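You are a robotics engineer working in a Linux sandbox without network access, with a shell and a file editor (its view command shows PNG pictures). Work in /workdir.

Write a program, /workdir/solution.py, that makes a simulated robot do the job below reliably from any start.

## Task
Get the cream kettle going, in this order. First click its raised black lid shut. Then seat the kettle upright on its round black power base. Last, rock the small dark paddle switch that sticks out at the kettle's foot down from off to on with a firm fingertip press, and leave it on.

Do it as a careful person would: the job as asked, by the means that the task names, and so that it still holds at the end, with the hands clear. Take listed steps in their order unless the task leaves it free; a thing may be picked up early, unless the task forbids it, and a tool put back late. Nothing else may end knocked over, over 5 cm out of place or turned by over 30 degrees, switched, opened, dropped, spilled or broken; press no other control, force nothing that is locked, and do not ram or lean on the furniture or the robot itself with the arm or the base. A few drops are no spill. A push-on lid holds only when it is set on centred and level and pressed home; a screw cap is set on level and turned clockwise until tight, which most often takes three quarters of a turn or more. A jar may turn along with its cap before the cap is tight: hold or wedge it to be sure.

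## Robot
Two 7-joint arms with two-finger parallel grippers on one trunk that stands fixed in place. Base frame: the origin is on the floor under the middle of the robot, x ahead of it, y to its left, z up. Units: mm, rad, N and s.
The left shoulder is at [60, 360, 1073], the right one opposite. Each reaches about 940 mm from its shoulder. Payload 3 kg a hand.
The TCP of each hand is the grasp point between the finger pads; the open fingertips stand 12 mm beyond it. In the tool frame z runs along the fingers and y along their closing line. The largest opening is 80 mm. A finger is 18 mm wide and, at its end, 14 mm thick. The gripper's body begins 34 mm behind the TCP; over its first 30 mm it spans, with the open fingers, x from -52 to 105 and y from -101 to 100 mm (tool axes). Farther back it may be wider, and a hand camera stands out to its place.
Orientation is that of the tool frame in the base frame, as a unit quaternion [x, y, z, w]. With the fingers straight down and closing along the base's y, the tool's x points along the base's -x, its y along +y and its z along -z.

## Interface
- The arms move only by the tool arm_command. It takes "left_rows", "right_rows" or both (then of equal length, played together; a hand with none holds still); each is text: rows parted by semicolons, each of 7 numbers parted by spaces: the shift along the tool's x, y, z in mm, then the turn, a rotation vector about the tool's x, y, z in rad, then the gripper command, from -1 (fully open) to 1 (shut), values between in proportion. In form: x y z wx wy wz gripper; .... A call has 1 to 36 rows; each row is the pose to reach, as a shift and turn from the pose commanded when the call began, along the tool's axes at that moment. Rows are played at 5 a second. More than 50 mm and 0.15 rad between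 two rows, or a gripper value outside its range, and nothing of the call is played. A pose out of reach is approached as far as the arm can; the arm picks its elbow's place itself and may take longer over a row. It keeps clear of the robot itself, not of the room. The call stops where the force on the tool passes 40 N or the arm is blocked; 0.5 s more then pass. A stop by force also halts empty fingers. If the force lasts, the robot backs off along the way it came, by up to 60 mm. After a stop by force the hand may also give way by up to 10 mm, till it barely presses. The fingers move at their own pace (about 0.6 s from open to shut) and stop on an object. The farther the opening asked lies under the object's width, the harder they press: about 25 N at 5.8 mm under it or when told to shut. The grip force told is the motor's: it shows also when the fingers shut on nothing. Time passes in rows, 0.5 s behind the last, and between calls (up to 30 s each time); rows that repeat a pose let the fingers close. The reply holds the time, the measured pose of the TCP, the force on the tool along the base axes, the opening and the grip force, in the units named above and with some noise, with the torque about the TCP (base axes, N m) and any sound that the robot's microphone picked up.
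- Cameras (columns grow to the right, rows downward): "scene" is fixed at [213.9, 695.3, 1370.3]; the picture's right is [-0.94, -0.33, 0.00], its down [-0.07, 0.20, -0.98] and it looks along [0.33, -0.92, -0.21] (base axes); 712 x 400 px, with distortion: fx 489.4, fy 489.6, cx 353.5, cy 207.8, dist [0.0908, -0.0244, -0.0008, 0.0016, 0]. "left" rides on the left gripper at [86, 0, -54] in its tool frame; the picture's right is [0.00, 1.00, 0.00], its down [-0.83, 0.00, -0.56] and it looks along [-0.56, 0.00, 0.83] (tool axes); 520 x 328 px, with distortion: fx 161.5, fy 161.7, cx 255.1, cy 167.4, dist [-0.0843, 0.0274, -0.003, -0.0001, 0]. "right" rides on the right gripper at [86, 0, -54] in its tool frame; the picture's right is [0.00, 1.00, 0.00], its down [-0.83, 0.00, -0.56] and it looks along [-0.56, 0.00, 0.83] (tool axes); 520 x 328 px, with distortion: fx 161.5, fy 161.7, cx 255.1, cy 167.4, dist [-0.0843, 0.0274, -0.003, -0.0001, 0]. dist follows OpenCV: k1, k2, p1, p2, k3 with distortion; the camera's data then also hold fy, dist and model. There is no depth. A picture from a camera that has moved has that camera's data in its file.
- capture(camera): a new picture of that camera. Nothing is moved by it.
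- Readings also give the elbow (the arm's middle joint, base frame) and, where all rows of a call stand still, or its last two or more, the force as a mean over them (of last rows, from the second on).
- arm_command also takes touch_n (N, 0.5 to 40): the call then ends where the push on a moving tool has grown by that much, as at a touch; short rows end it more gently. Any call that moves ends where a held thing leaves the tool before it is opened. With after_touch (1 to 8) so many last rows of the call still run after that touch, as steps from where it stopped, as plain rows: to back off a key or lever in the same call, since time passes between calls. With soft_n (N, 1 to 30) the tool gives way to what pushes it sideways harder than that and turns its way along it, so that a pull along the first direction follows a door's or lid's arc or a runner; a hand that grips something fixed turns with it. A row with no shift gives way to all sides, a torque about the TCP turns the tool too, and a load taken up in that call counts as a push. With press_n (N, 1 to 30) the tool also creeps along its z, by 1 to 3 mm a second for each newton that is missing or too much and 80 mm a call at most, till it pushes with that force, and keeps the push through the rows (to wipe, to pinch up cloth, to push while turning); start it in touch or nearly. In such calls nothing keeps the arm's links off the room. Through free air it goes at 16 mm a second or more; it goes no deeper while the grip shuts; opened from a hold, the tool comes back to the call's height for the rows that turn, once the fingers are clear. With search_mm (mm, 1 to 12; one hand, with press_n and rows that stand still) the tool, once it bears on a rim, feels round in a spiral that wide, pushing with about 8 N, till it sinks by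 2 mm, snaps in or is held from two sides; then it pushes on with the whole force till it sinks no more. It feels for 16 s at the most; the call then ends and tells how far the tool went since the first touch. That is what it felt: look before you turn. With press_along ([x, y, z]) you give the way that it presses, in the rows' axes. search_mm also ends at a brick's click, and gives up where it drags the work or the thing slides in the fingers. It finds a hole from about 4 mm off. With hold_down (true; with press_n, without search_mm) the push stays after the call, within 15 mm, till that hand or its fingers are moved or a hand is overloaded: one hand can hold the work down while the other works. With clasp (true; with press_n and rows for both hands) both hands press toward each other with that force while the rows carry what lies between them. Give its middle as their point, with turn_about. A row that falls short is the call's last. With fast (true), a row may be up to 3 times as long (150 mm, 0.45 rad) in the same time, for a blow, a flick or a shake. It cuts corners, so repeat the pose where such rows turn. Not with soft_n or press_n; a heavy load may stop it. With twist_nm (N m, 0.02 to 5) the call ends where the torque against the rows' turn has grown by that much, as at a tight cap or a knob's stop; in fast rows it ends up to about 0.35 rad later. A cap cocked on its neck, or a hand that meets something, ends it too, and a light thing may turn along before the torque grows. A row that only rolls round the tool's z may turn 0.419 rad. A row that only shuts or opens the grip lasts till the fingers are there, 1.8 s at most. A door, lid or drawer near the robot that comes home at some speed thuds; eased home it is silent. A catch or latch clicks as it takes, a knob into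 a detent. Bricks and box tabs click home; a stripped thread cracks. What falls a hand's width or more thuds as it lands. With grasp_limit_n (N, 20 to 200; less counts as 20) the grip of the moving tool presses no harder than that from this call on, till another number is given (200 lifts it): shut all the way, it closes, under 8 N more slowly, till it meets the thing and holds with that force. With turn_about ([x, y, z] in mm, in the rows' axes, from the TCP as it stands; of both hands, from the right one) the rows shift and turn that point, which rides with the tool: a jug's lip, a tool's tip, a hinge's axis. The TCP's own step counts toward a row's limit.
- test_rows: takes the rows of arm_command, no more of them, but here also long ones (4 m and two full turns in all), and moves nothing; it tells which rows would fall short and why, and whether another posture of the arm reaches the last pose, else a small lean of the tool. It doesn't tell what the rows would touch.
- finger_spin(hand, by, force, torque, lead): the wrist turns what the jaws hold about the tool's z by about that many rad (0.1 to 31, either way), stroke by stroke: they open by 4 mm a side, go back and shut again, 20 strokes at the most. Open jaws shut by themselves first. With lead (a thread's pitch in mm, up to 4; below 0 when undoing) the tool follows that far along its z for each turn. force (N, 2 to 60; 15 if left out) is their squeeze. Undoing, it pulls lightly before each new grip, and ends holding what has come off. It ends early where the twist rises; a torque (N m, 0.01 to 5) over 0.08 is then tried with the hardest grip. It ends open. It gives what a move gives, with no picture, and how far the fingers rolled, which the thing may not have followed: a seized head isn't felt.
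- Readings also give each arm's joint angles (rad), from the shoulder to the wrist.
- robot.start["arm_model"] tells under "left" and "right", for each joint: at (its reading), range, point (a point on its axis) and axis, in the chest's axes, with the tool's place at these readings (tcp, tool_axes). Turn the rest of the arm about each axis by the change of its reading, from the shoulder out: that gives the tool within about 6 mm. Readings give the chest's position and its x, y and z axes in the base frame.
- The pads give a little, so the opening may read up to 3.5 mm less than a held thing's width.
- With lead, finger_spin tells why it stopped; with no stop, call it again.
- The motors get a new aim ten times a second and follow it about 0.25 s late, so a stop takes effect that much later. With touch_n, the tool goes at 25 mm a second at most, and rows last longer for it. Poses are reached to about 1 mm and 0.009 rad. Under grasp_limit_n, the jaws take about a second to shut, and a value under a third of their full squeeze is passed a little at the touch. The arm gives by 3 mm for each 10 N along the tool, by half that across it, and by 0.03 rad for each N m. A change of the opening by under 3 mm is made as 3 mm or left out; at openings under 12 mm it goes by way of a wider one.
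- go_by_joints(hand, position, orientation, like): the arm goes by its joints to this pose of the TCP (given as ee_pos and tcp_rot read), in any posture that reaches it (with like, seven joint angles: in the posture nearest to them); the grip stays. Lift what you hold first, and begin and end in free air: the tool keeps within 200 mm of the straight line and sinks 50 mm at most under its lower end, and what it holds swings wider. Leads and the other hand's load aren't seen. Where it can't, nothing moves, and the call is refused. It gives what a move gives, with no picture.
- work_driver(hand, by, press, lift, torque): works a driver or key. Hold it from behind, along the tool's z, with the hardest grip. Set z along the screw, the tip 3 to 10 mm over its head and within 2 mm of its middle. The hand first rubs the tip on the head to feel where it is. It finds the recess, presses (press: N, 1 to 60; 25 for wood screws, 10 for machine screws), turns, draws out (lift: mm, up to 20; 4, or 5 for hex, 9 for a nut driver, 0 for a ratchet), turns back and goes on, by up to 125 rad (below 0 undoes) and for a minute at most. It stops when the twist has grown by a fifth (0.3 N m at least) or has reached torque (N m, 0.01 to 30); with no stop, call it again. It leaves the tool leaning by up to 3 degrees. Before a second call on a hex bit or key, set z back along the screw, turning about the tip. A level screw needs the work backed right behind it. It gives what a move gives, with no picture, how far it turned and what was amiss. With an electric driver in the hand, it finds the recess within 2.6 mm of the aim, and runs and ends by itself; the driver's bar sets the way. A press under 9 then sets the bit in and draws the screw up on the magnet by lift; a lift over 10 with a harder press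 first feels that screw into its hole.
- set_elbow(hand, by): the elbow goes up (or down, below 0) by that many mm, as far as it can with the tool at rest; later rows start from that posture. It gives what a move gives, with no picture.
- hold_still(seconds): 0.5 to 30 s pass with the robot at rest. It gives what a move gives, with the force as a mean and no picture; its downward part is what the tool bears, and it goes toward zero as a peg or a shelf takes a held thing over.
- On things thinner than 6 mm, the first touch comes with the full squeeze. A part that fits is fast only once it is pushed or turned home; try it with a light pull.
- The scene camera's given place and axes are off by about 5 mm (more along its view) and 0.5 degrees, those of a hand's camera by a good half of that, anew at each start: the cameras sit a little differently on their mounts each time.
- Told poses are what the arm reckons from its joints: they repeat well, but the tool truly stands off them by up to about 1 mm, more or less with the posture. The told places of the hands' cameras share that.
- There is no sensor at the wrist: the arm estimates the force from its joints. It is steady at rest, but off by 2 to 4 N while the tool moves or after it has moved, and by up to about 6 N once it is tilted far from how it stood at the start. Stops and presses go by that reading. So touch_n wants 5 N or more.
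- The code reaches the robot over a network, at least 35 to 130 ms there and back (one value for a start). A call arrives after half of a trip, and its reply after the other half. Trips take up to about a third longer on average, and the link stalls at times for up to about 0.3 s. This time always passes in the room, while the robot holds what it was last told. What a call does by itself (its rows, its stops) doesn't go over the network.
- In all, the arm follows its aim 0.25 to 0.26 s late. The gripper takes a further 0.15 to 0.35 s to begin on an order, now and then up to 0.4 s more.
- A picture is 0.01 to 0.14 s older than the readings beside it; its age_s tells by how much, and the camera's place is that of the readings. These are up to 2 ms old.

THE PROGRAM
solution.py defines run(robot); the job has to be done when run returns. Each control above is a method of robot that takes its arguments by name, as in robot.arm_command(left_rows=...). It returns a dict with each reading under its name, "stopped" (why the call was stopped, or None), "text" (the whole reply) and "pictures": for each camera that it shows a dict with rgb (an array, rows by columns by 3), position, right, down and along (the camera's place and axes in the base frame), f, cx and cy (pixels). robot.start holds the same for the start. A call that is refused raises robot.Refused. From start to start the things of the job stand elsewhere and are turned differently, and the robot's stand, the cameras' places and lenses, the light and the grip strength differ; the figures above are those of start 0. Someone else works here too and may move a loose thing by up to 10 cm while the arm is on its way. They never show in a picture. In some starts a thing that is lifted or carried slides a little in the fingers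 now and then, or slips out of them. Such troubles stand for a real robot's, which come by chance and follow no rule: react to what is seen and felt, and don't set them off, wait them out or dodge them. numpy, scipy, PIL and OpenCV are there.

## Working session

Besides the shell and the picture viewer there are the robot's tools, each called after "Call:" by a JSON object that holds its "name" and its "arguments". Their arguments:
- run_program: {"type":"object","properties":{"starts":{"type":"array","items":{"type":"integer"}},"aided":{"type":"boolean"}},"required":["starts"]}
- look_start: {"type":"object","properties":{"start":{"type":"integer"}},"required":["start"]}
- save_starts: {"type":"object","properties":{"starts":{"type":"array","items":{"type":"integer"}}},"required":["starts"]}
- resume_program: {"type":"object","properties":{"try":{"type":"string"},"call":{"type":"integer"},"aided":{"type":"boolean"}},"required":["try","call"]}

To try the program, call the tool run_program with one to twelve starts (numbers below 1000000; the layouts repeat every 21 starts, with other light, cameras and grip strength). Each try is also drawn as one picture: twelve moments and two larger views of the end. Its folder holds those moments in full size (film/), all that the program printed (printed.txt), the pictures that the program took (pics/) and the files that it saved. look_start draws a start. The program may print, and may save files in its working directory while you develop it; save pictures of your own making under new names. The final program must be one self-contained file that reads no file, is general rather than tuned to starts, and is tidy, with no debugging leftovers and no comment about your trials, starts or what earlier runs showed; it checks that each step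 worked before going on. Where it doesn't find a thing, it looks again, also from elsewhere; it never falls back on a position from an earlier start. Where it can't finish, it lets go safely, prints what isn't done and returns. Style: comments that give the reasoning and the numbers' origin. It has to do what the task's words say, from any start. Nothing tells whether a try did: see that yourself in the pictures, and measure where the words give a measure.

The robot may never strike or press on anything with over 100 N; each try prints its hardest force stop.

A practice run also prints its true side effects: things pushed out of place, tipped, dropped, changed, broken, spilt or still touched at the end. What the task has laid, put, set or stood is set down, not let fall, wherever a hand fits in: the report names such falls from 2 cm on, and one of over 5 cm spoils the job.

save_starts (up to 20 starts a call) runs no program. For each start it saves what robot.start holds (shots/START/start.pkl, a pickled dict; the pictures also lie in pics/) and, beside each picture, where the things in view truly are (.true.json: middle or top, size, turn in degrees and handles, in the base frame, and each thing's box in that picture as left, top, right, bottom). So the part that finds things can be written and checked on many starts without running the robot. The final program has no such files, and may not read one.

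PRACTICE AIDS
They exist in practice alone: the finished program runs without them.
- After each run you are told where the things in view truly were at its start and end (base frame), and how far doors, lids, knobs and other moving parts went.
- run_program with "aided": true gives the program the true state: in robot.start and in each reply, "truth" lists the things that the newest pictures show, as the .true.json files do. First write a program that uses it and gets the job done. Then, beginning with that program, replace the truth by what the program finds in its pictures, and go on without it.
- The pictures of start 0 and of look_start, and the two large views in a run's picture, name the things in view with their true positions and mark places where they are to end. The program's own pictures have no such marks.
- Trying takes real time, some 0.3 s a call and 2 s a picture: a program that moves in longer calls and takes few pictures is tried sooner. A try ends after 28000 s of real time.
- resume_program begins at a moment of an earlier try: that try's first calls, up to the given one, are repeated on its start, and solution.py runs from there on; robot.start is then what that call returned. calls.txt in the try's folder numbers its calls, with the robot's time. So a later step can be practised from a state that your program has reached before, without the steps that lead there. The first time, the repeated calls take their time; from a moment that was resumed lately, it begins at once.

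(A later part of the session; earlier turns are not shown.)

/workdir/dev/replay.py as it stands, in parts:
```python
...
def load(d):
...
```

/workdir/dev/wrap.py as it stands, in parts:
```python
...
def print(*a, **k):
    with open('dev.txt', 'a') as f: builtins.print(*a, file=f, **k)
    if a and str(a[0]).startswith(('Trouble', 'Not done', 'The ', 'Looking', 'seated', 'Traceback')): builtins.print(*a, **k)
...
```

Call:
{"name": "run_program", "arguments": {"starts": [100,101,102,103,104,105,106,107,108,109,110]}}

```text
start 100: the program ran to its end; ended at 133 s after 71 calls; force stops 0; side effects: none; picture: runs/018_start100/film.png
truly, at the start (base frame, mm): kettle lid middle [527.0, -121.0, 1176.0], turned to 81.8 degrees (shut 0.0, open 82.0); kettle middle [549.0, -120.0, 1018.0], turned -180.0 degrees; kettle base top [795.0, -28.0, 937.0], turned -121.0 degrees; kettle switch middle [525.0, -23.0, 942.0], turned to 0.0 degrees (shut 0.0, open 14.0)
truly, at the end (base frame, mm): kettle lid middle [786.0, -44.0, 1139.0], turned to -0.0 degrees (shut 0.0, open 82.0); kettle middle [761.0, -40.0, 1038.0], turned -173.0 degrees; kettle switch middle [728.0, 57.0, 958.0], turned to 14.0 degrees (shut 0.0, open 14.0); blender lid middle [800.0, 350.0, 1282.0], turned -90.0 degrees; blender jug middle [800.0, 325.0, 1173.0], turned -90.0 degrees; tea mug middle [596.0, 133.0, 964.0], turned -105.0 degrees; blender drive middle [800.0, 350.0, 1066.0], turned to -0.0 degrees (shut 0.0, open 180.0); blender speed dial middle [707.0, 350.0, 1005.0], turned to 0.0 degrees (shut 0.0, open 120.0); blender middle [800.0, 350.0, 995.0], turned -90.0 degrees; kettle base middle [795.0, -28.0, 931.0], turned 79.0 degrees; kettle base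 cord middle [905.0, -79.0, 962.0]
truly, parts that move: kettle lid turns from 0 (shut) to 82 (open) degrees: 81.8 at the start, -0 to 81.8 on the way, -0 at the end; kettle switch turns from 0 (shut) to 14 (open) degrees: 0 at the start, 0 to 14 on the way, 14 at the end; candle drawer slides from 0 (shut) to 457 (open) mm: 0 at the start, 0 to 0 on the way, 0 at the end; blender speed dial turns from 0 (shut) to 120 (open) degrees: 0 at the start, 0 to 0 on the way, 0 at the end; blender drive turns from 0 (shut) to 180 (open) degrees: -0 at the start, -0 to -0 on the way, -0 at the end
The kettle is centred but stands 6 mm high, as on the base's cord.
The kettle is shut, seated and switched on.

start 101: the program ran to its end; ended at 114 s after 69 calls; force stops 0; side effects: none; picture: runs/018_start101/film.png
truly, at the start (base frame, mm): kettle lid middle [577.0, -70.0, 1176.0], turned to 81.8 degrees (shut 0.0, open 82.0); kettle middle [599.0, -70.0, 1018.0], turned -180.0 degrees; kettle base top [866.0, -87.0, 937.0], turned 1.0 degrees; kettle switch middle [575.0, 27.0, 942.0], turned to 0.0 degrees (shut 0.0, open 14.0); blender lid middle [850.0, 400.0, 1282.0], turned -90.0 degrees; blender jug middle [850.0, 375.0, 1173.0], turned -90.0 degrees; tea mug middle [645.0, 184.0, 964.0], turned -105.0 degrees
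truly, at the end (base frame, mm): kettle lid middle [863.0, -87.0, 1135.0], turned to -0.0 degrees (shut 0.0, open 82.0); kettle middle [835.0, -91.0, 1034.0], turned -173.0 degrees; kettle switch middle [799.0, 1.0, 949.0], turned to 14.0 degrees (shut 0.0, open 14.0); tea mug middle [645.0, 184.0, 964.0], turned -105.0 degrees; blender lid middle [850.0, 400.0, 1282.0], turned -90.0 degrees; blender jug middle [850.0, 375.0, 1173.0], turned -90.0 degrees; kettle base middle [866.0, -87.0, 931.0], turned -159.0 degrees; blender speed dial middle [757.0, 400.0, 1005.0], turned to 0.0 degrees (shut 0.0, open 120.0); blender middle [850.0, 400.0, 995.0], turned -90.0 degrees; fridge door middle [491.0, -669.0, 1262.0], turned to 0.0 degrees (shut 0.0, open 112.0); kettle base plug middle [1133.0, -130.0, 1060.0], turned -90.0 degrees; kettle base cord middle [1014.0, -151.0, 939.0]
truly, parts that move: kettle lid turns from 0 (shut) to 82 (open) degrees: 81.8 at the start, -0 to 81.8 on the way, -0 at the end; kettle switch turns from 0 (shut) to 14 (open) degrees: 0 at the start, 0 to 14 on the way, 14 at the end; fridge door turns from 0 (shut) to 112 (open) degrees: 0 at the start, 0 to 0 on the way, 0 at the end; candle drawer slides from 0 (shut) to 457 (open) mm: 0 at the start, 0 to 0 on the way, 0 at the end; blender speed dial turns from 0 (shut) to 120 (open) degrees: 0 at the start, 0 to 0 on the way, 0 at the end
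The kettle is shut, seated and switched on.

start 102: the program ran to its end; ended at 141 s after 73 calls; force stops 0; side effects: none; picture: runs/018_start102/film.png
truly, at the start (base frame, mm): kettle lid middle [577.0, -71.0, 1176.0], turned to 81.8 degrees (shut 0.0, open 82.0); kettle middle [599.0, -70.0, 1018.0], turned -180.0 degrees; kettle base top [887.0, 140.0, 937.0], turned 29.0 degrees; kettle switch middle [575.0, 27.0, 942.0], turned to 0.0 degrees (shut 0.0, open 14.0)
truly, at the end (base frame, mm): kettle lid middle [883.0, 138.0, 1135.0], turned to -0.0 degrees (shut 0.0, open 82.0); kettle middle [859.0, 125.0, 1034.0], turned -150.0 degrees; kettle switch middle [791.0, 196.0, 949.0], turned to 14.0 degrees (shut 0.0, open 14.0); blender lid middle [850.0, 400.0, 1282.0], turned -90.0 degrees; blender jug middle [850.0, 375.0, 1173.0], turned -90.0 degrees; blender drive middle [850.0, 400.0, 1066.0], turned to -0.0 degrees (shut 0.0, open 180.0); tea mug middle [646.0, 183.0, 964.0], turned -105.0 degrees; blender speed dial middle [757.0, 400.0, 1005.0], turned to 0.0 degrees (shut 0.0, open 120.0); blender middle [850.0, 400.0, 995.0], turned -90.0 degrees; kettle base middle [887.0, 140.0, 931.0], turned -131.0 degrees; fridge door middle [491.0, -669.0, 1262.0], turned to 0.0 degrees (shut 0.0, open 112.0)
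truly, parts that move: kettle lid turns from 0 (shut) to 82 (open) degrees: 81.8 at the start, -0 to 81.8 on the way, -0 at the end; kettle switch turns from 0 (shut) to 14 (open) degrees: 0 at the start, 0 to 14 on the way, 14 at the end; fridge door turns from 0 (shut) to 112 (open) degrees: 0 at the start, 0 to 0 on the way, 0 at the end; candle drawer slides from 0 (shut) to 457 (open) mm: 0 at the start, 0 to 0 on the way, 0 at the end; blender speed dial turns from 0 (shut) to 120 (open) degrees: 0 at the start, 0 to 0 on the way, 0 at the end; blender drive turns from 0 (shut) to 180 (open) degrees: -0 at the start, -0 to -0 on the way, -0 at the end
The kettle is shut, seated and switched on.

start 103: the program ran to its end; ended at 119 s after 69 calls; force stops 0; side effects: none; picture: runs/018_start103/film.png
truly, at the start (base frame, mm): kettle lid middle [577.0, -121.0, 1176.0], turned to 81.8 degrees (shut 0.0, open 82.0); kettle middle [599.0, -120.0, 1018.0], turned -180.0 degrees; kettle base top [853.0, -155.0, 937.0], turned 93.0 degrees; kettle switch middle [575.0, -23.0, 942.0], turned to 0.0 degrees (shut 0.0, open 14.0)
truly, at the end (base frame, mm): kettle lid middle [850.0, -157.0, 1135.0], turned to -0.0 degrees (shut 0.0, open 82.0); kettle middle [822.0, -156.0, 1034.0], turned -180.0 degrees; kettle switch middle [798.0, -61.0, 949.0], turned to 14.0 degrees (shut 0.0, open 14.0); tea mug middle [646.0, 133.0, 964.0], turned -105.0 degrees; blender lid middle [850.0, 350.0, 1282.0], turned -90.0 degrees; blender jug middle [850.0, 325.0, 1173.0], turned -90.0 degrees; kettle base middle [853.0, -155.0, 931.0], turned -67.0 degrees; blender drive middle [850.0, 350.0, 1066.0], turned to -0.0 degrees (shut 0.0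, open 180.0); blender speed dial middle [757.0, 350.0, 1005.0], turned to 0.0 degrees (shut 0.0, open 120.0); blender middle [850.0, 350.0, 995.0], turned -90.0 degrees; kitchen window right handle middle [1148.0, 127.0, 1425.0], turned to 0.0 degrees (shut 0.0, open 90.0); kettle base plug middle [1133.0, -180.0, 1060.0], turned -90.0 degrees
truly, parts that move: kettle lid turns from 0 (shut) to 82 (open) degrees: 81.8 at the start, -0 to 81.8 on the way, -0 at the end; kettle switch turns from 0 (shut) to 14 (open) degrees: 0 at the start, 0 to 14 on the way, 14 at the end; candle drawer slides from 0 (shut) to 457 (open) mm: 0 at the start, 0 to 0 on the way, 0 at the end; blender drive turns from 0 (shut) to 180 (open) degrees: -0 at the start, -0 to -0 on the way, -0 at the end; blender speed dial turns from 0 (shut) to 120 (open) degrees: 0 at the start, 0 to 0 on the way, 0 at the end; kitchen window right handle turns from 0 (shut) to 90 (open) degrees: 0 at the start, 0 to 0 on the way, 0 at the end
The kettle is shut, seated and switched on.

start 104: the program ran to its end; ended at 125 s after 68 calls; force stops 0; side effects: none; picture: runs/018_start104/film.png
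truly, at the start (base frame, mm): kettle lid middle [577.0, -121.0, 1176.0], turned to 81.8 degrees (shut 0.0, open 82.0); kettle middle [599.0, -120.0, 1018.0], turned -180.0 degrees; kettle base top [838.0, -24.0, 937.0], turned -152.0 degrees; kettle switch middle [575.0, -23.0, 942.0], turned to 0.0 degrees (shut 0.0, open 14.0); blender lid middle [850.0, 350.0, 1282.0], turned -90.0 degrees; blender jug middle [850.0, 325.0, 1173.0], turned -90.0 degrees; tea mug middle [646.0, 133.0, 964.0], turned -105.0 degrees; blender speed dial middle [757.0, 350.0, 1005.0], turned to 0.0 degrees (shut 0.0, open 120.0)
truly, at the end (base frame, mm): kettle lid middle [829.0, -34.0, 1138.0], turned to -0.0 degrees (shut 0.0, open 82.0); kettle middle [805.0, -28.0, 1037.0], turned 179.0 degrees; kettle switch middle [786.0, 72.0, 955.0], turned to 14.0 degrees (shut 0.0, open 14.0); blender lid middle [850.0, 350.0, 1282.0], turned -90.0 degrees; blender jug middle [850.0, 325.0, 1173.0], turned -90.0 degrees; tea mug middle [646.0, 133.0, 964.0], turned -105.0 degrees; blender drive middle [850.0, 350.0, 1066.0], turned to -0.0 degrees (shut 0.0, open 180.0); blender speed dial middle [757.0, 350.0, 1005.0], turned to 0.0 degrees (shut 0.0, open 120.0); blender middle [850.0, 350.0, 995.0], turned -90.0 degrees; kettle base middle [840.0, -24.0, 931.0], turned 47.0 degrees; kettle base cord middle [961.0, -68.0, 962.0]
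truly, parts that move: kettle lid turns from 0 (shut) to 82 (open) degrees: 81.8 at the start, -0 to 81.8 on the way, -0 at the end; kettle switch turns from 0 (shut) to 14 (open) degrees: 0 at the start, 0 to 14 on the way, 14 at the end; blender speed dial turns from 0 (shut) to 120 (open) degrees: 0 at the start, 0 to 0 on the way, 0 at the end; blender drive turns from 0 (shut) to 180 (open) degrees: -0 at the start, -0 to -0 on the way, -0 at the end; candle drawer slides from 0 (shut) to 457 (open) mm: 0 at the start, 0 to 0 on the way, 0 at the end
The kettle is centred but stands 4 mm high, as on the base's cord.
The kettle is shut, seated and switched on.

start 105: the program ran to its end; ended at 118 s after 72 calls; force stops 0; side effects: none; picture: runs/018_start105/film.png
truly, at the start (base frame, mm): kettle lid middle [527.0, -71.0, 1176.0], turned to 81.8 degrees (shut 0.0, open 82.0); kettle middle [549.0, -70.0, 1018.0], turned -180.0 degrees; kettle base top [833.0, -154.0, 937.0], turned -7.0 degrees; kettle switch middle [525.0, 27.0, 942.0], turned to 0.0 degrees (shut 0.0, open 14.0); fridge door middle [441.0, -669.0, 1262.0], turned to 0.0 degrees (shut 0.0, open 112.0)
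truly, at the end (base frame, mm): kettle lid middle [829.0, -155.0, 1135.0], turned to -0.0 degrees (shut 0.0, open 82.0); kettle middle [801.0, -158.0, 1034.0], turned -172.0 degrees; kettle switch middle [765.0, -67.0, 949.0], turned to 14.0 degrees (shut 0.0, open 14.0); kettle base middle [833.0, -154.0, 931.0], turned -167.0 degrees; tea mug middle [596.0, 183.0, 964.0], turned -105.0 degrees; blender jug middle [800.0, 375.0, 1173.0], turned -90.0 degrees; blender lid middle [800.0, 400.0, 1282.0], turned -90.0 degrees; kettle base plug middle [1083.0, -130.0, 1060.0], turned -90.0 degrees; fridge door middle [441.0, -669.0, 1262.0], turned to 0.0 degrees (shut 0.0, open 112.0); kettle base cord middle [965.0, -187.0, 940.0]
truly, parts that move: kettle lid turns from 0 (shut) to 82 (open) degrees: 81.8 at the start, -0 to 81.8 on the way, -0 at the end; kettle switch turns from 0 (shut) to 14 (open) degrees: 0 at the start, 0 to 14 on the way, 14 at the end; fridge door turns from 0 (shut) to 112 (open) degrees: 0 at the start, 0 to 0 on the way, 0 at the end; candle drawer slides from 0 (shut) to 457 (open) mm: 0 at the start, 0 to 0 on the way, 0 at the end
The kettle is shut, seated and switched on.

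start 106: the program ran to its end; ended at 113 s after 72 calls; force stops 0; side effects: none; picture: runs/018_start106/film.png
truly, at the start (base frame, mm): kettle lid middle [577.0, -21.0, 1176.0], turned to 81.8 degrees (shut 0.0, open 82.0); kettle middle [599.0, -20.0, 1018.0], turned -180.0 degrees; kettle base top [841.0, -9.0, 937.0], turned 134.0 degrees; kettle switch middle [575.0, 77.0, 942.0], turned to 0.0 degrees (shut 0.0, open 14.0); tea mug middle [646.0, 233.0, 964.0], turned -105.0 degrees; blender lid middle [850.0, 450.0, 1282.0], turned -90.0 degrees; blender jug middle [850.0, 425.0, 1173.0], turned -90.0 degrees
truly, at the end (base frame, mm): kettle lid middle [838.0, -10.0, 1135.0], turned to -0.0 degrees (shut 0.0, open 82.0); kettle middle [810.0, -9.0, 1034.0], turned -179.0 degrees; kettle switch middle [785.0, 86.0, 949.0], turned to 14.0 degrees (shut 0.0, open 14.0); blender lid middle [850.0, 450.0, 1282.0], turned -90.0 degrees; blender jug middle [850.0, 425.0, 1173.0], turned -90.0 degrees; tea mug middle [646.0, 233.0, 964.0], turned -105.0 degrees; kettle base middle [841.0, -9.0, 931.0], turned -26.0 degrees; blender speed dial middle [757.0, 450.0, 1005.0], turned to 0.0 degrees (shut 0.0, open 120.0); blender middle [850.0, 450.0, 995.0], turned -90.0 degrees; fridge door middle [491.0, -619.0, 1262.0], turned to 0.0 degrees (shut 0.0, open 112.0); kettle base cord middle [1038.0, 2.0, 938.0]
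truly, parts that move: kettle lid turns from 0 (shut) to 82 (open) degrees: 81.8 at the start, -0 to 81.8 on the way, -0 at the end; kettle switch turns from 0 (shut) to 14 (open) degrees: 0 at the start, 0 to 14 on the way, 14 at the end; fridge door turns from 0 (shut) to 112 (open) degrees: 0 at the start, 0 to 0 on the way, 0 at the end; candle drawer slides from 0 (shut) to 457 (open) mm: 0 at the start, 0 to 0 on the way, 0 at the end; blender speed dial turns from 0 (shut) to 120 (open) degrees: 0 at the start, 0 to 0 on the way, 0 at the end
The kettle is shut, seated and switched on.

start 107: the program ran to its end; ended at 119 s after 72 calls; force stops 1, the hardest at 40 N; side effects: none; picture: runs/018_start107/film.png
truly, at the start (base frame, mm): kettle lid middle [577.0, -21.0, 1176.0], turned to 81.8 degrees (shut 0.0, open 82.0); kettle middle [599.0, -20.0, 1018.0], turned -180.0 degrees; kettle base top [937.0, 58.0, 937.0], turned 90.0 degrees; kettle switch middle [575.0, 77.0, 942.0], turned to 0.0 degrees (shut 0.0, open 14.0); fridge door middle [491.0, -619.0, 1262.0], turned to 0.0 degrees (shut 0.0, open 112.0)
truly, at the end (base frame, mm): kettle lid middle [935.0, 56.0, 1135.0], turned to -0.0 degrees (shut 0.0, open 82.0); kettle middle [908.0, 50.0, 1034.0], turned -165.0 degrees; kettle switch middle [861.0, 136.0, 949.0], turned to 14.0 degrees (shut 0.0, open 14.0); blender lid middle [850.0, 450.0, 1282.0], turned -90.0 degrees; blender jug middle [850.0, 425.0, 1173.0], turned -90.0 degrees; blender drive middle [850.0, 450.0, 1066.0], turned to -0.0 degrees (shut 0.0, open 180.0); tea mug middle [646.0, 233.0, 964.0], turned -105.0 degrees; blender speed dial middle [757.0, 450.0, 1005.0], turned to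 0.0 degrees (shut 0.0, open 120.0); kettle base middle [937.0, 58.0, 931.0], turned -70.0 degrees; blender middle [850.0, 450.0, 995.0], turned -90.0 degrees; kitchen window right handle middle [1148.0, 227.0, 1425.0], turned to 0.0 degrees (shut 0.0, open 90.0); fridge door middle [491.0, -619.0, 1262.0], turned to 0.0 degrees (shut 0.0, open 112.0)
truly, parts that move: kettle lid turns from 0 (shut) to 82 (open) degrees: 81.8 at the start, -0 to 81.8 on the way, -0 at the end; kettle switch turns from 0 (shut) to 14 (open) degrees: 0 at the start, 0 to 14 on the way, 14 at the end; fridge door turns from 0 (shut) to 112 (open) degrees: 0 at the start, 0 to 0 on the way, 0 at the end; candle drawer slides from 0 (shut) to 457 (open) mm: 0 at the start, 0 to 0 on the way, 0 at the end; blender drive turns from 0 (shut) to 180 (open) degrees: -0 at the start, -0 to -0 on the way, -0 at the end; blender speed dial turns from 0 (shut) to 120 (open) degrees: 0 at the start, 0 to 0 on the way, 0 at the end; kitchen window right handle turns from 0 (shut) to 90 (open) degrees: 0 at the start, 0 to 0 on the way, 0 at the end
Trouble: the right hand was stopped on its way.
The kettle is shut, seated and switched on.

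start 108: the program ran to its end; ended at 142 s after 68 calls; force stops 0; side effects: none; picture: runs/018_start108/film.png
truly, at the start (base frame, mm): kettle lid middle [627.0, -70.0, 1176.0], turned to 81.8 degrees (shut 0.0, open 82.0); kettle middle [649.0, -70.0, 1018.0], turned -180.0 degrees; kettle base top [884.0, 167.0, 937.0], turned 41.0 degrees; kettle switch middle [625.0, 27.0, 942.0], turned to 0.0 degrees (shut 0.0, open 14.0)
truly, at the end (base frame, mm): kettle lid middle [880.0, 165.0, 1135.0], turned to -0.0 degrees (shut 0.0, open 82.0); kettle middle [854.0, 155.0, 1034.0], turned -157.0 degrees; kettle switch middle [796.0, 234.0, 949.0], turned to 14.0 degrees (shut 0.0, open 14.0); blender lid middle [900.0, 400.0, 1282.0], turned -90.0 degrees; blender jug middle [900.0, 375.0, 1173.0], turned -90.0 degrees; blender speed dial middle [807.0, 400.0, 1005.0], turned to 0.0 degrees (shut 0.0, open 120.0); tea mug middle [695.0, 184.0, 964.0], turned -105.0 degrees; blender middle [900.0, 400.0, 995.0], turned -90.0 degrees; kettle base middle [884.0, 167.0, 931.0], turned -119.0 degrees
truly, parts that move: kettle lid turns from 0 (shut) to 82 (open) degrees: 81.8 at the start, -0 to 81.8 on the way, -0 at the end; kettle switch turns from 0 (shut) to 14 (open) degrees: 0 at the start, 0 to 14 on the way, 14 at the end; candle drawer slides from 0 (shut) to 457 (open) mm: 0 at the start, 0 to 0 on the way, 0 at the end; blender speed dial turns from 0 (shut) to 120 (open) degrees: 0 at the start, 0 to 0 on the way, 0 at the end
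The kettle is shut, seated and switched on.

start 109: the program ran to its end; ended at 128 s after 68 calls; force stops 0; side effects: none; picture: runs/018_start109/film.png
truly, at the start (base frame, mm): kettle lid middle [527.0, -121.0, 1176.0], turned to 81.8 degrees (shut 0.0, open 82.0); kettle middle [549.0, -120.0, 1018.0], turned -180.0 degrees; kettle base top [844.0, 18.0, 937.0], turned -164.0 degrees; kettle switch middle [525.0, -23.0, 942.0], turned to 0.0 degrees (shut 0.0, open 14.0); fridge door middle [441.0, -719.0, 1262.0], turned to 0.0 degrees (shut 0.0, open 112.0)
truly, at the end (base frame, mm): kettle lid middle [836.0, 8.0, 1138.0], turned to -0.0 degrees (shut 0.0, open 82.0); kettle middle [812.0, 2.0, 1036.0], turned -158.0 degrees; kettle switch middle [757.0, 86.0, 953.0], turned to 14.0 degrees (shut 0.0, open 14.0); blender lid middle [800.0, 350.0, 1282.0], turned -90.0 degrees; blender jug middle [800.0, 325.0, 1173.0], turned -90.0 degrees; tea mug middle [596.0, 133.0, 964.0], turned -105.0 degrees; blender speed dial middle [707.0, 350.0, 1005.0], turned to 0.0 degrees (shut 0.0, open 120.0); blender middle [800.0, 350.0, 995.0], turned -90.0 degrees; kettle base middle [844.0, 18.0, 931.0], turned 36.0 degrees; kettle base cord middle [957.0, -35.0, 959.0]
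truly, parts that move: kettle lid turns from 0 (shut) to 82 (open) degrees: 81.8 at the start, -0 to 81.8 on the way, -0 at the end; kettle switch turns from 0 (shut) to 14 (open) degrees: 0 at the start, 0 to 14 on the way, 14 at the end; fridge door turns from 0 (shut) to 112 (open) degrees: 0 at the start, 0 to 0 on the way, 0 at the end; candle drawer slides from 0 (shut) to 457 (open) mm: 0 at the start, 0 to 0 on the way, 0 at the end; blender speed dial turns from 0 (shut) to 120 (open) degrees: 0 at the start, 0 to 0 on the way, 0 at the end
The kettle is centred but stands 4 mm high, as on the base's cord.
The kettle is shut, seated and switched on.

start 110: the program ran to its end; ended at 122 s after 74 calls; force stops 0; side effects: none; picture: runs/018_start110/film.png
truly, at the start (base frame, mm): kettle lid middle [577.0, -70.0, 1176.0], turned to 81.8 degrees (shut 0.0, open 82.0); kettle middle [599.0, -70.0, 1018.0], turned -180.0 degrees; kettle base top [917.0, -109.0, 937.0], turned -54.0 degrees; kettle switch middle [575.0, 27.0, 942.0], turned to 0.0 degrees (shut 0.0, open 14.0)
truly, at the end (base frame, mm): kettle lid middle [913.0, -110.0, 1135.0], turned to -0.0 degrees (shut 0.0, open 82.0); kettle middle [885.0, -113.0, 1034.0], turned -173.0 degrees; kettle switch middle [849.0, -22.0, 949.0], turned to 14.0 degrees (shut 0.0, open 14.0); kettle base middle [917.0, -109.0, 931.0], turned 146.0 degrees; tea mug middle [645.0, 184.0, 964.0], turned -105.0 degrees; blender jug middle [850.0, 375.0, 1173.0], turned -90.0 degrees; blender lid middle [850.0, 400.0, 1282.0], turned -90.0 degrees; kettle base cord middle [993.0, -175.0, 944.0]; kettle base plug middle [1133.0, -130.0, 1060.0], turned -90.0 degrees; fridge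 door middle [491.0, -669.0, 1262.0], turned to 0.0 degrees (shut 0.0, open 112.0); kitchen window right handle middle [1148.0, 177.0, 1425.0], turned to 0.0 degrees (shut 0.0, open 90.0)
truly, parts that move: kettle lid turns from 0 (shut) to 82 (open) degrees: 81.8 at the start, -0 to 81.8 on the way, -0 at the end; kettle switch turns from 0 (shut) to 14 (open) degrees: 0 at the start, 0 to 14 on the way, 14 at the end; fridge door turns from 0 (shut) to 112 (open) degrees: 0 at the start, 0 to 0 on the way, 0 at the end; candle drawer slides from 0 (shut) to 457 (open) mm: 0 at the start, 0 to 0 on the way, 0 at the end; kitchen window right handle turns from 0 (shut) to 90 (open) degrees: 0 at the start, 0 to 0 on the way, 0 at the end; blender speed dial turns from 0 (shut) to 120 (open) degrees: 0 at the start, 0 to 0 on the way, 0 at the end
The kettle is shut, seated and switched on.
```

```bash
cd /workdir && ls runs/018_start107 runs/018_start107/film; head -c 2500 runs/018_start107/calls.txt; echo; cat runs/018_start107/printed.txt; ls runs/018_start107/pics | head -24 | tr '\n' ' '
```

```text
runs/018_start107:
calls.txt
film
film.png
pics
printed.txt
solution.py

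runs/018_start107/film:
00_0s.png
01_7s.png
02_18s.png
03_33s.png
04_44s.png
05_56s.png
06_65s.png
07_78s.png
08_82s.png
09_109s.png
10_116s.png
11_119s.png
1 0.1 s capture
2 0.2 s capture
3 0.4 s capture
4 6.9 s arm_command
5 6.9 s capture
6 7.1 s capture
7 7.2 s capture
8 11.1 s arm_command
9 18.0 s arm_command
10 18.1 s capture
11 18.2 s capture
12 19.9 s arm_command
13 20.9 s arm_command
14 20.9 s capture
15 21.1 s capture
16 28.1 s arm_command
17 30.3 s arm_command
18 31.2 s arm_command
19 32.5 s arm_command
20 32.5 s capture
21 32.6 s capture
22 32.8 s capture
23 43.9 s arm_command
24 44.0 s capture
25 44.1 s capture
26 46.1 s arm_command
27 46.1 s capture
28 46.3 s capture
29 51.1 s arm_command
30 51.2 s capture
31 51.3 s capture
32 53.4 s arm_command
33 54.5 s arm_command
34 55.5 s arm_command
35 56.4 s arm_command
36 57.6 s arm_command
37 61.2 s arm_command
38 61.3 s capture
39 61.4 s capture
40 65.3 s arm_command
41 65.3 s capture
42 65.5 s capture
43 69.4 s arm_command
44 69.5 s capture
45 69.6 s capture
46 71.4 s arm_command
47 71.5 s capture
48 71.6 s capture
49 74.7 s arm_command
50 78.0 s arm_command
51 79.6 s arm_command
52 79.6 s capture
53 79.7 s capture
54 81.7 s arm_command
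55 81.8 s capture
56 81.9 s capture
57 82.0 s capture
58 93.9 s arm_command
59 93.9 s capture
60 94.0 s capture
61 94.2 s capture
62 109.4 s arm_command
63 109.4 s capture
64 109.6 s capture
65 115.0 s arm_command
66 115.9 s arm_command
67 116.0 s capture
68 116.1 s capture
69 118.5 s arm_command
70 118.6 s capture
71 118.7 s capture
72 118.8 s capture

Trouble: the right hand was stopped on its way.
The kettle is shut, seated and switched on.
000_left.json 000_left.png 000_right.json 000_right.png 000_scene.json 000_scene.png 001_left.json 001_left.png 002_right.json 002_right.png 003_scene.json 003_scene.png 006_left.json 006_left.png 007_right.json 007_right.png 008_scene.json 008_scene.png 012_left.json 012_left.png 013_scene.json 013_scene.png 016_left.json 016_left.png 
```

View /workdir/runs/018_start107/film.png

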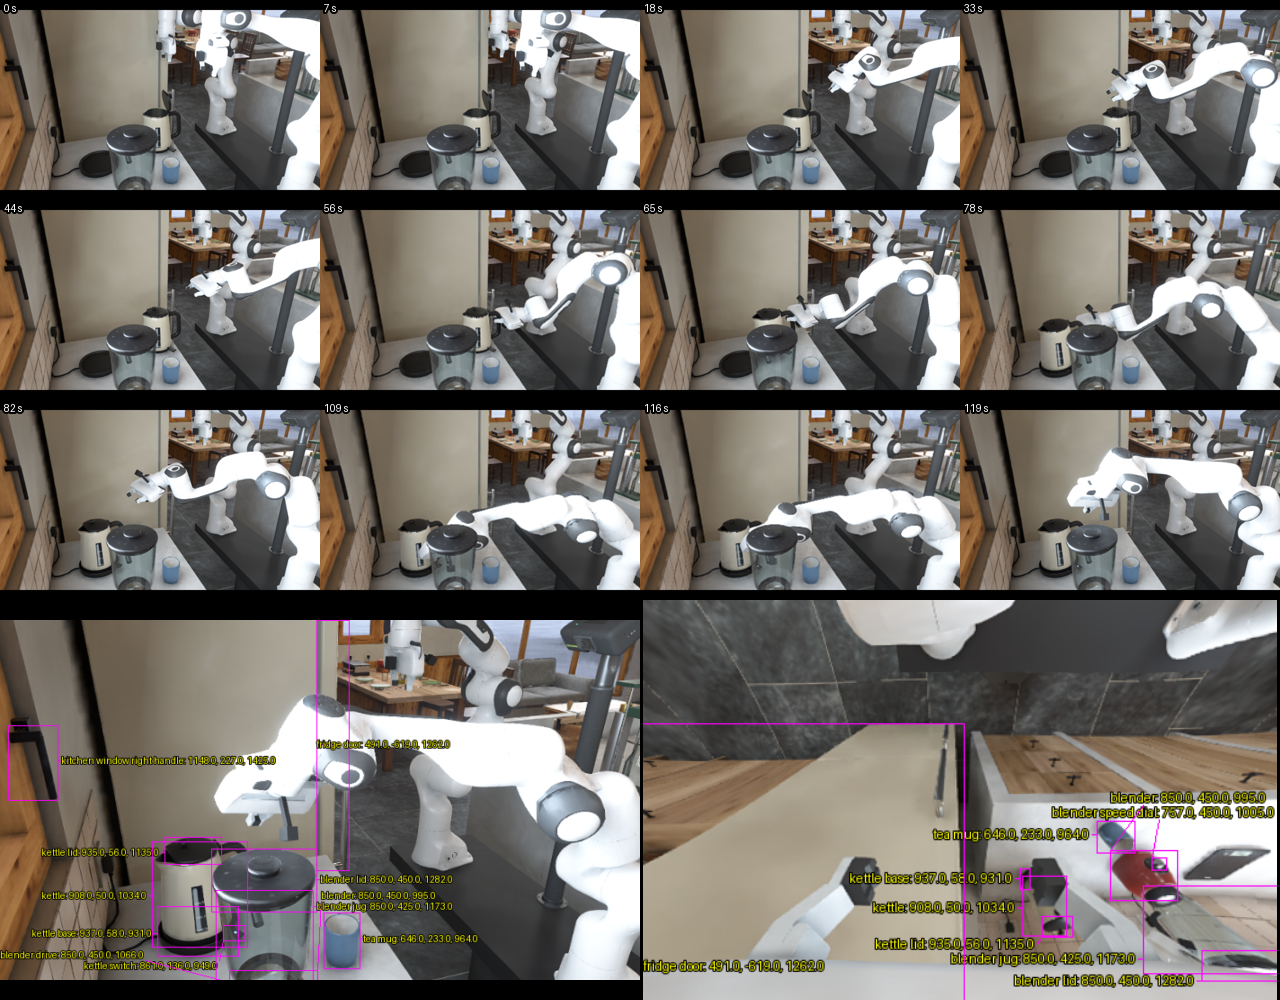

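Call:
{"name": "save_starts", "arguments": {"starts": [107]}}

```text
shots/107: start.pkl, pics/000_scene.true.json, pics/000_right.true.json, pics/000_left.true.json
```

```bash
cd /workdir && python3 - <<'EOF'
import pickle,json,numpy as np,glob
np.set_printoptions(precision=1,suppress=True,linewidth=200)
st=pickle.load(open('shots/107/start.pkl','rb'))
print({k:st[k] for k in st if k.startswith(('left','right')) and ('pos' in k or 'rot' in k or 'elbow' in k)})
for f in ('000_right','007_right','024_right'):
    for g in glob.glob('runs/018_start107/pics/%s.json'%f): j=json.load(open(g)); print(f,j.get('position'),j.get('along'))
print([ (t['name'],{k:t[k] for k in t if k!='name'}) for t in json.load(open('shots/107/pics/000_right.true.json'))['things'] if 'fridge' in t['name']] if 'things' in json.load(open('shots/107/pics/000_right.true.json')) else json.load(open('shots/107/pics/000_right.true.json')))
for s in list(range(40))+[107]:
    st=pickle.load(open(f'shots/{s}/start.pkl','rb')); print(s,np.array(st['left_ee_pos']),np.array(st['right_ee_pos']),np.array(st['right_tcp_rot']), end=' | ' if s%2==0 else '\n')
EOF
python3 - <<'EOF'
from PIL import Image
d='/workdir/runs/018_start107/'
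ims=[Image.open(d+p).convert('RGB') for p in ('pics/002_right.png','pics/007_right.png','pics/003_scene.png','pics/008_scene.png')]
M=Image.new('RGB',(1424,728))
M.paste(ims[0],(0,0));M.paste(ims[1],(712,0));M.paste(ims[2],(0,328));M.paste(ims[3],(712,328));M.save('/tmp/m.png')
EOF
```

```text
{'left_ee_pos': [458.5, 158.7, 1369.5], 'left_tcp_rot': [0.0, 1.0, 0.0, 0.0], 'left_elbow': [64.0, 351.0, 1399.1], 'right_ee_pos': [523.4, -189.1, 1353.9], 'right_tcp_rot': [0.0, 1.0, 0.0, 0.0], 'right_elbow': [106.0, -339.9, 1396.1]}
000_right [436.9, -188.9, 1408.9] [0.5619, 0.0008, -0.8272]
007_right [356.6, -223.2, 1420.7] [0.5576, 0.0117, -0.83]
024_right [163.1, -329.8, 1453.3] [0.5632, 0.0036, -0.8263]
[('fridge door', {'centre': [491.0, -619.0, 1262.0], 'handles': [[410.0, -365.0, 924.0]], 'moves': 'turns', 'axis': [0.0, 0.0, 1.0], 'pivot': [480.0, -908.0, 1265.0], 'now': 0.0, 'shut_open': [0.0, 112.0], 'box': [-347, -63, 224, 406]})]
0 [ 386.3  138.9 1427.2] [ 406.4 -265.1 1369. ] [0. 1. 0. 0.] | 1 [ 450.6  180.  1394.2] [ 451.9 -175.9 1388.7] [0. 1. 0. 0.]
2 [ 433.   219.2 1375.6] [ 480.5 -196.9 1358.7] [0. 1. 0. 0.] | 3 [ 430.9  223.8 1328.8] [ 437.4 -209.5 1422.2] [-0.  1.  0.  0.]
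4 [ 389.6  128.4 1404.9] [ 395.4 -280.8 1417.5] [0. 1. 0. 0.] | 5 [ 445.9  191.9 1360.3] [ 413.4 -253.3 1431.7] [0. 1. 0. 0.]
6 [ 349.9  458.1 1376.8] [ 335.6    5.5 1384.2] [0. 1. 0. 0.] | 7 [ 442.   200.2 1376.9] [ 421.9 -239.6 1357.3] [0. 1. 0. 0.]
8 [ 495.2  168.6 1372.8] [ 437.6 -209.9 1353.2] [0. 1. 0. 0.] | 9 [ 469.7  117.4 1331.6] [ 477.9 -249.7 1367.6] [0. 1. 0. 0.]
10 [ 457.8  161.7 1398.7] [ 426.4 -231.9 1416.6] [0. 1. 0. 0.] | 11 [ 461.7  150.6 1397.9] [ 451.7 -177.2 1410. ] [0. 1. 0. 0.]
12 [ 453.7  171.1 1330.9] [ 391.  -125.5 1399.2] [0. 1. 0. 0.] | 13 [ 381.   153.1 1432.5] [ 469.9 -119.9 1348.6] [0. 1. 0. 0.]
14 [ 439.9  204.  1421.4] [ 470.1 -288.4 1340.9] [0. 1. 0. 0.] | 15 [ 322.4   94.5 1432. ] [ 476.5 -242.  1376.4] [0. 1. 0. 0.]
16 [ 523.7   96.2 1330.2] [ 396.2 -280.1 1352.4] [-0.  1.  0.  0.] | 17 [ 326.5   81.1 1429.1] [ 446.7 -189.3 1378.5] [0. 1. 0. 0.]
18 [ 441.8  201.2 1395.9] [ 520.3 -191.7 1335.8] [0. 1. 0. 0.] | 19 [ 405.9   62.4 1365.5] [ 391.4 -286.8 1406. ] [0. 1. 0. 0.]
20 [ 460.9  153.2 1388.9] [ 448.4 -184.7 1397.2] [ 0.  1.  0. -0.] | 21 [ 462.9  145.8 1381.7] [ 439.7 -204.2 1402.7] [0. 1. 0. 0.]
22 [ 451.2  176.9 1382.9] [ 437.5 -210.  1326.9] [0. 1. 0. 0.] | 23 [ 446.4  188.1 1403.2] [ 459.1 -157.5 1351. ] [0. 1. 0. 0.]
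24 [ 450.1  181.5 1392.6] [ 453.9 -171.6 1357.4] [0. 1. 0. 0.] | 25 [ 402.5   81.6 1374.2] [ 395.5 -281.1 1365. ] [0. 1. 0. 0.]
26 [ 541.2  192.7 1336.3] [ 410.8 -257.9 1424.5] [0. 1. 0. 0.] | 27 [ 289.   429.7 1336.8] [ 403.4   77.  1305.9] [ 0.  1. -0. -0.]
28 [ 454.7  169.  1376.6] [ 422.7 -237.  1328.4] [-0.  1.  0.  0.] | 29 [ 468.5  128.1 1382.9] [ 581.4 -262.6 1330.9] [0. 1. 0. 0.]
30 [ 390.   128.5 1402.2] [ 441.7 -202.2 1401.9] [0. 1. 0. 0.] | 31 [ 400.2   91.7 1384.8] [ 384.9 -295.3 1378.5] [0. 1. 0. 0.]
32 [ 461.1  150.9 1351.2] [ 429.1 -226.6 1352.7] [0. 1. 0. 0.] | 33 [ 471.7  250.2 1352.6] [ 447.  -188.9 1378.2] [0. 1. 0. 0.]
34 [ 448.6  185.5 1367.4] [ 442.4 -197.8 1414.7] [-0.  1.  0.  0.] | 35 [ 476.9  198.3 1330.2] [ 443.6 -194.7 1403.2] [0. 1. 0. 0.]
36 [ 547.8  222.5 1335.5] [ 453.5 -171.7 1364.2] [0. 1. 0. 0.] | 37 [ 456.   164.4 1392.6] [ 435.2 -214.2 1429. ] [0. 1. 0. 0.]
38 [ 389.6  129.3 1421.7] [ 436.6 -211.3 1396.8] [0. 1. 0. 0.] | 39 [ 463.3  144.2 1370. ] [ 438.7 -207.7 1413.1] [0. 1. 0. 0.]
107 [ 458.5  158.7 1369.5] [ 523.4 -189.1 1353.9] [0. 1. 0. 0.]
```

View /tmp/m.png

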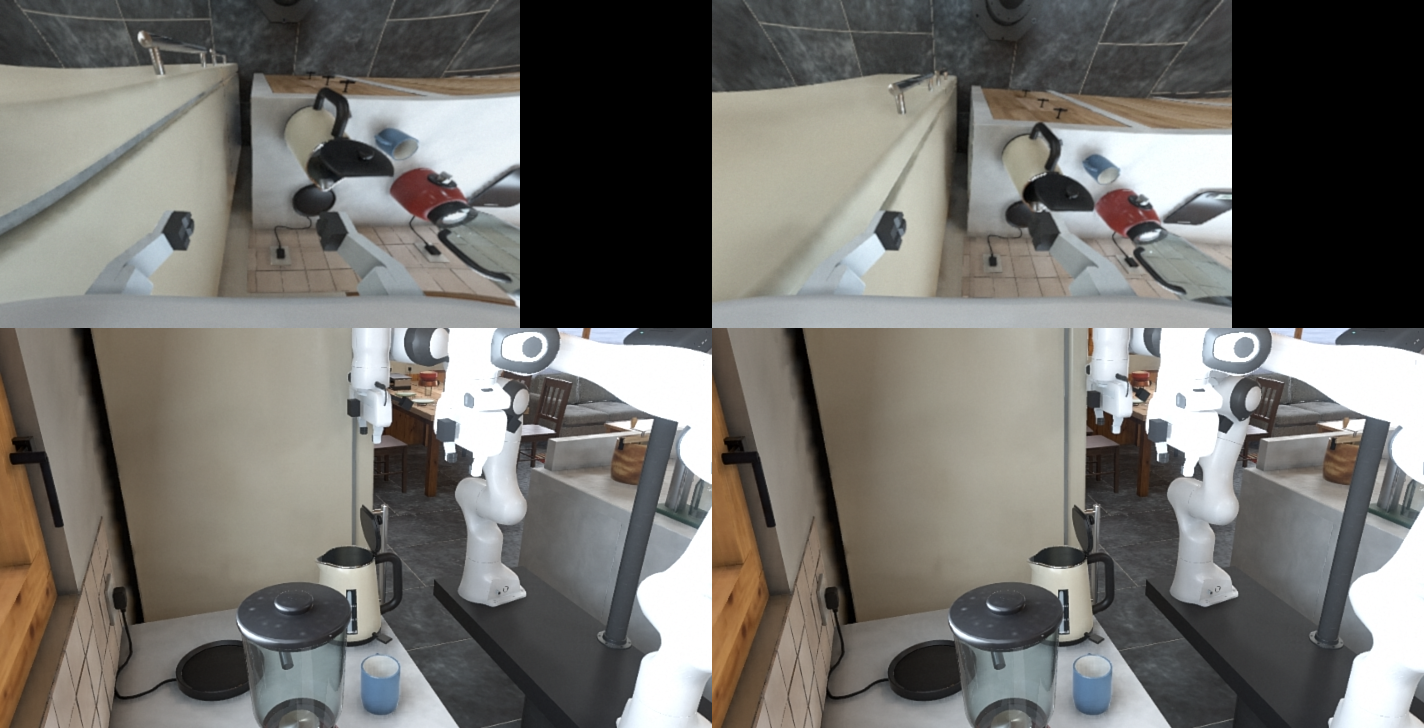

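Call:
{"name": "save_starts", "arguments": {"starts": [111,132,153,174,195,216,200,201,202,203,204,205,206,207,208,209,210,211,212,213]}}

```text
shots/111: start.pkl, pics/000_scene.true.json, pics/000_right.true.json, pics/000_left.true.json
shots/132: start.pkl, pics/000_scene.true.json, pics/000_right.true.json, pics/000_left.true.json
shots/153: start.pkl, pics/000_scene.true.json, pics/000_right.true.json, pics/000_left.true.json
shots/174: start.pkl, pics/000_scene.true.json, pics/000_right.true.json, pics/000_left.true.json
shots/195: start.pkl, pics/000_scene.true.json, pics/000_right.true.json, pics/000_left.true.json
shots/216: start.pkl, pics/000_scene.true.json, pics/000_right.true.json, pics/000_left.true.json
shots/200: start.pkl, pics/000_scene.true.json, pics/000_right.true.json, pics/000_left.true.json
shots/201: start.pkl, pics/000_scene.true.json, pics/000_right.true.json, pics/000_left.true.json
shots/202: start.pkl, pics/000_scene.true.json, pics/000_right.true.json, pics/000_left.true.json
shots/203: start.pkl, pics/000_scene.true.json, pics/000_right.true.json, pics/000_left.true.json
shots/204: start.pkl, pics/000_scene.true.json, pics/000_right.true.json, pics/000_left.true.json
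shots/205: start.pkl, pics/000_scene.true.json, pics/000_right.true.json, pics/000_left.true.json
shots/206: start.pkl, pics/000_scene.true.json, pics/000_right.true.json, pics/000_left.true.json
shots/207: start.pkl, pics/000_scene.true.json, pics/000_right.true.json, pics/000_left.true.json
shots/208: start.pkl, pics/000_scene.true.json, pics/000_right.true.json, pics/000_left.true.json
shots/209: start.pkl, pics/000_scene.true.json, pics/000_right.true.json, pics/000_left.true.json
shots/210: start.pkl, pics/000_scene.true.json, pics/000_right.true.json, pics/000_left.true.json
shots/211: start.pkl, pics/000_scene.true.json, pics/000_right.true.json, pics/000_left.true.json
shots/212: start.pkl, pics/000_scene.true.json, pics/000_right.true.json, pics/000_left.true.json
shots/213: start.pkl, pics/000_scene.true.json, pics/000_right.true.json, pics/000_left.true.json
```

```bash
cd /workdir && cat dev/t_plan.py | head -30; python3 - <<'EOF'
import json,glob
for s in (0,2,6,8,27,29):
    for c in ('right','scene','left'):
        j=json.load(open(f'/workdir/shots/{s}/pics/000_{c}.true.json'))
        for t in j['things']:
            if t['name'] in('kettle',) or 'fridge' in t['name']: print(s,c,t['name'],{k:t[k] for k in t if k in('centre','pivot','handles','yaw')})
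EOF
```

```text
import sys,pickle,json,time,types
exec(''.join(open('src/'+f).read() for f in ('a_head.py','b_arm.py','c_see.py','d_plan.py')))
np.set_printoptions(precision=2,suppress=True,linewidth=190)
def truthworld(s):
    T={t['name']+('2' if t['name']=='kettle base' and 'top' not in t else ''):t for c in ('scene','left','right') for t in json.load(open(f'shots/{s}/pics/000_{c}.true.json'))['things']}
    hd=(T['kettle']['yaw']+360)%360*DEG-np.pi; K=np.array(T['kettle']['centre'])+31.3*level(hd); K[2]=TOP
    B=np.array(T['kettle base']['top']); B[2]=TOP; R=turn([0,0,hd]); at=lambda x,y:(K+R@[x,y,0])[:2]
    return K,hd,B,types.SimpleNamespace(corner=np.r_[at(-100,-185),hd],posts=posts_of('mug',K+R@[21,272,0],hd+75*DEG)+posts_of('blender',K+R@[220,470,0],hd)+[(*at(-220,-345),12,0,1130)])
0 right kettle {'centre': [549.0, -70.0, 1018.0], 'yaw': -180.0, 'handles': [[455.0, -70.0, 1033.0]]}
0 right fridge door {'centre': [441.0, -669.0, 1262.0], 'handles': [[360.0, -415.0, 924.0]], 'pivot': [430.0, -958.0, 1265.0]}
0 scene kettle {'centre': [549.0, -70.0, 1018.0], 'yaw': -180.0, 'handles': [[455.0, -70.0, 1033.0]]}
0 scene fridge door {'centre': [441.0, -669.0, 1262.0], 'handles': [[360.0, -415.0, 924.0]], 'pivot': [430.0, -958.0, 1265.0]}
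0 left kettle {'centre': [549.0, -70.0, 1018.0], 'yaw': -180.0, 'handles': [[455.0, -70.0, 1033.0]]}
0 left fridge door {'centre': [441.0, -669.0, 1262.0], 'handles': [[360.0, -415.0, 924.0]], 'pivot': [430.0, -958.0, 1265.0]}
2 right kettle {'centre': [599.0, -20.0, 1018.0], 'yaw': -180.0, 'handles': [[505.0, -20.0, 1033.0]]}
2 right fridge door {'centre': [491.0, -619.0, 1262.0], 'handles': [[410.0, -365.0, 924.0]], 'pivot': [480.0, -908.0, 1265.0]}
2 scene kettle {'centre': [599.0, -20.0, 1018.0], 'yaw': -180.0, 'handles': [[505.0, -20.0, 1033.0]]}
2 scene fridge door {'centre': [491.0, -619.0, 1262.0], 'handles': [[410.0, -365.0, 924.0]], 'pivot': [480.0, -908.0, 1265.0]}
2 left kettle {'centre': [599.0, -20.0, 1018.0], 'yaw': -180.0, 'handles': [[505.0, -20.0, 1033.0]]}
2 left fridge door {'centre': [491.0, -619.0, 1262.0], 'handles': [[410.0, -365.0, 924.0]], 'pivot': [480.0, -908.0, 1265.0]}
6 right kettle {'centre': [508.0, 338.0, 1018.0], 'yaw': -135.0, 'handles': [[442.0, 272.0, 1033.0]]}
6 scene kettle {'centre': [508.0, 338.0, 1018.0], 'yaw': -135.0, 'handles': [[442.0, 272.0, 1033.0]]}
6 left kettle {'centre': [508.0, 338.0, 1018.0], 'yaw': -135.0, 'handles': [[442.0, 272.0, 1033.0]]}
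8 right kettle {'centre': [599.0, -70.0, 1018.0], 'yaw': -180.0, 'handles': [[505.0, -70.0, 1033.0]]}
8 scene kettle {'centre': [599.0, -70.0, 1018.0], 'yaw': -180.0, 'handles': [[505.0, -70.0, 1033.0]]}
8 left kettle {'centre': [599.0, -70.0, 1018.0], 'yaw': -180.0, 'handles': [[505.0, -70.0, 1033.0]]}
27 right kettle {'centre': [508.0, 338.0, 1018.0], 'yaw': -135.0, 'handles': [[442.0, 272.0, 1033.0]]}
27 scene kettle {'centre': [508.0, 338.0, 1018.0], 'yaw': -135.0, 'handles': [[442.0, 272.0, 1033.0]]}
27 left kettle {'centre': [508.0, 338.0, 1018.0], 'yaw': -135.0, 'handles': [[442.0, 272.0, 1033.0]]}
29 right kettle {'centre': [599.0, -70.0, 1018.0], 'yaw': -180.0, 'handles': [[505.0, -70.0, 1033.0]]}
29 right fridge door {'centre': [491.0, -669.0, 1262.0], 'handles': [[410.0, -415.0, 924.0]], 'pivot': [480.0, -958.0, 1265.0]}
29 scene kettle {'centre': [599.0, -70.0, 1018.0], 'yaw': -180.0, 'handles': [[505.0, -70.0, 1033.0]]}
29 scene fridge door {'centre': [491.0, -669.0, 1262.0], 'handles': [[410.0, -415.0, 924.0]], 'pivot': [480.0, -958.0, 1265.0]}
29 left kettle {'centre': [599.0, -70.0, 1018.0], 'yaw': -180.0, 'handles': [[505.0, -70.0, 1033.0]]}
29 left fridge door {'centre': [491.0, -669.0, 1262.0], 'handles': [[410.0, -415.0, 924.0]], 'pivot': [480.0, -958.0, 1265.0]}
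```

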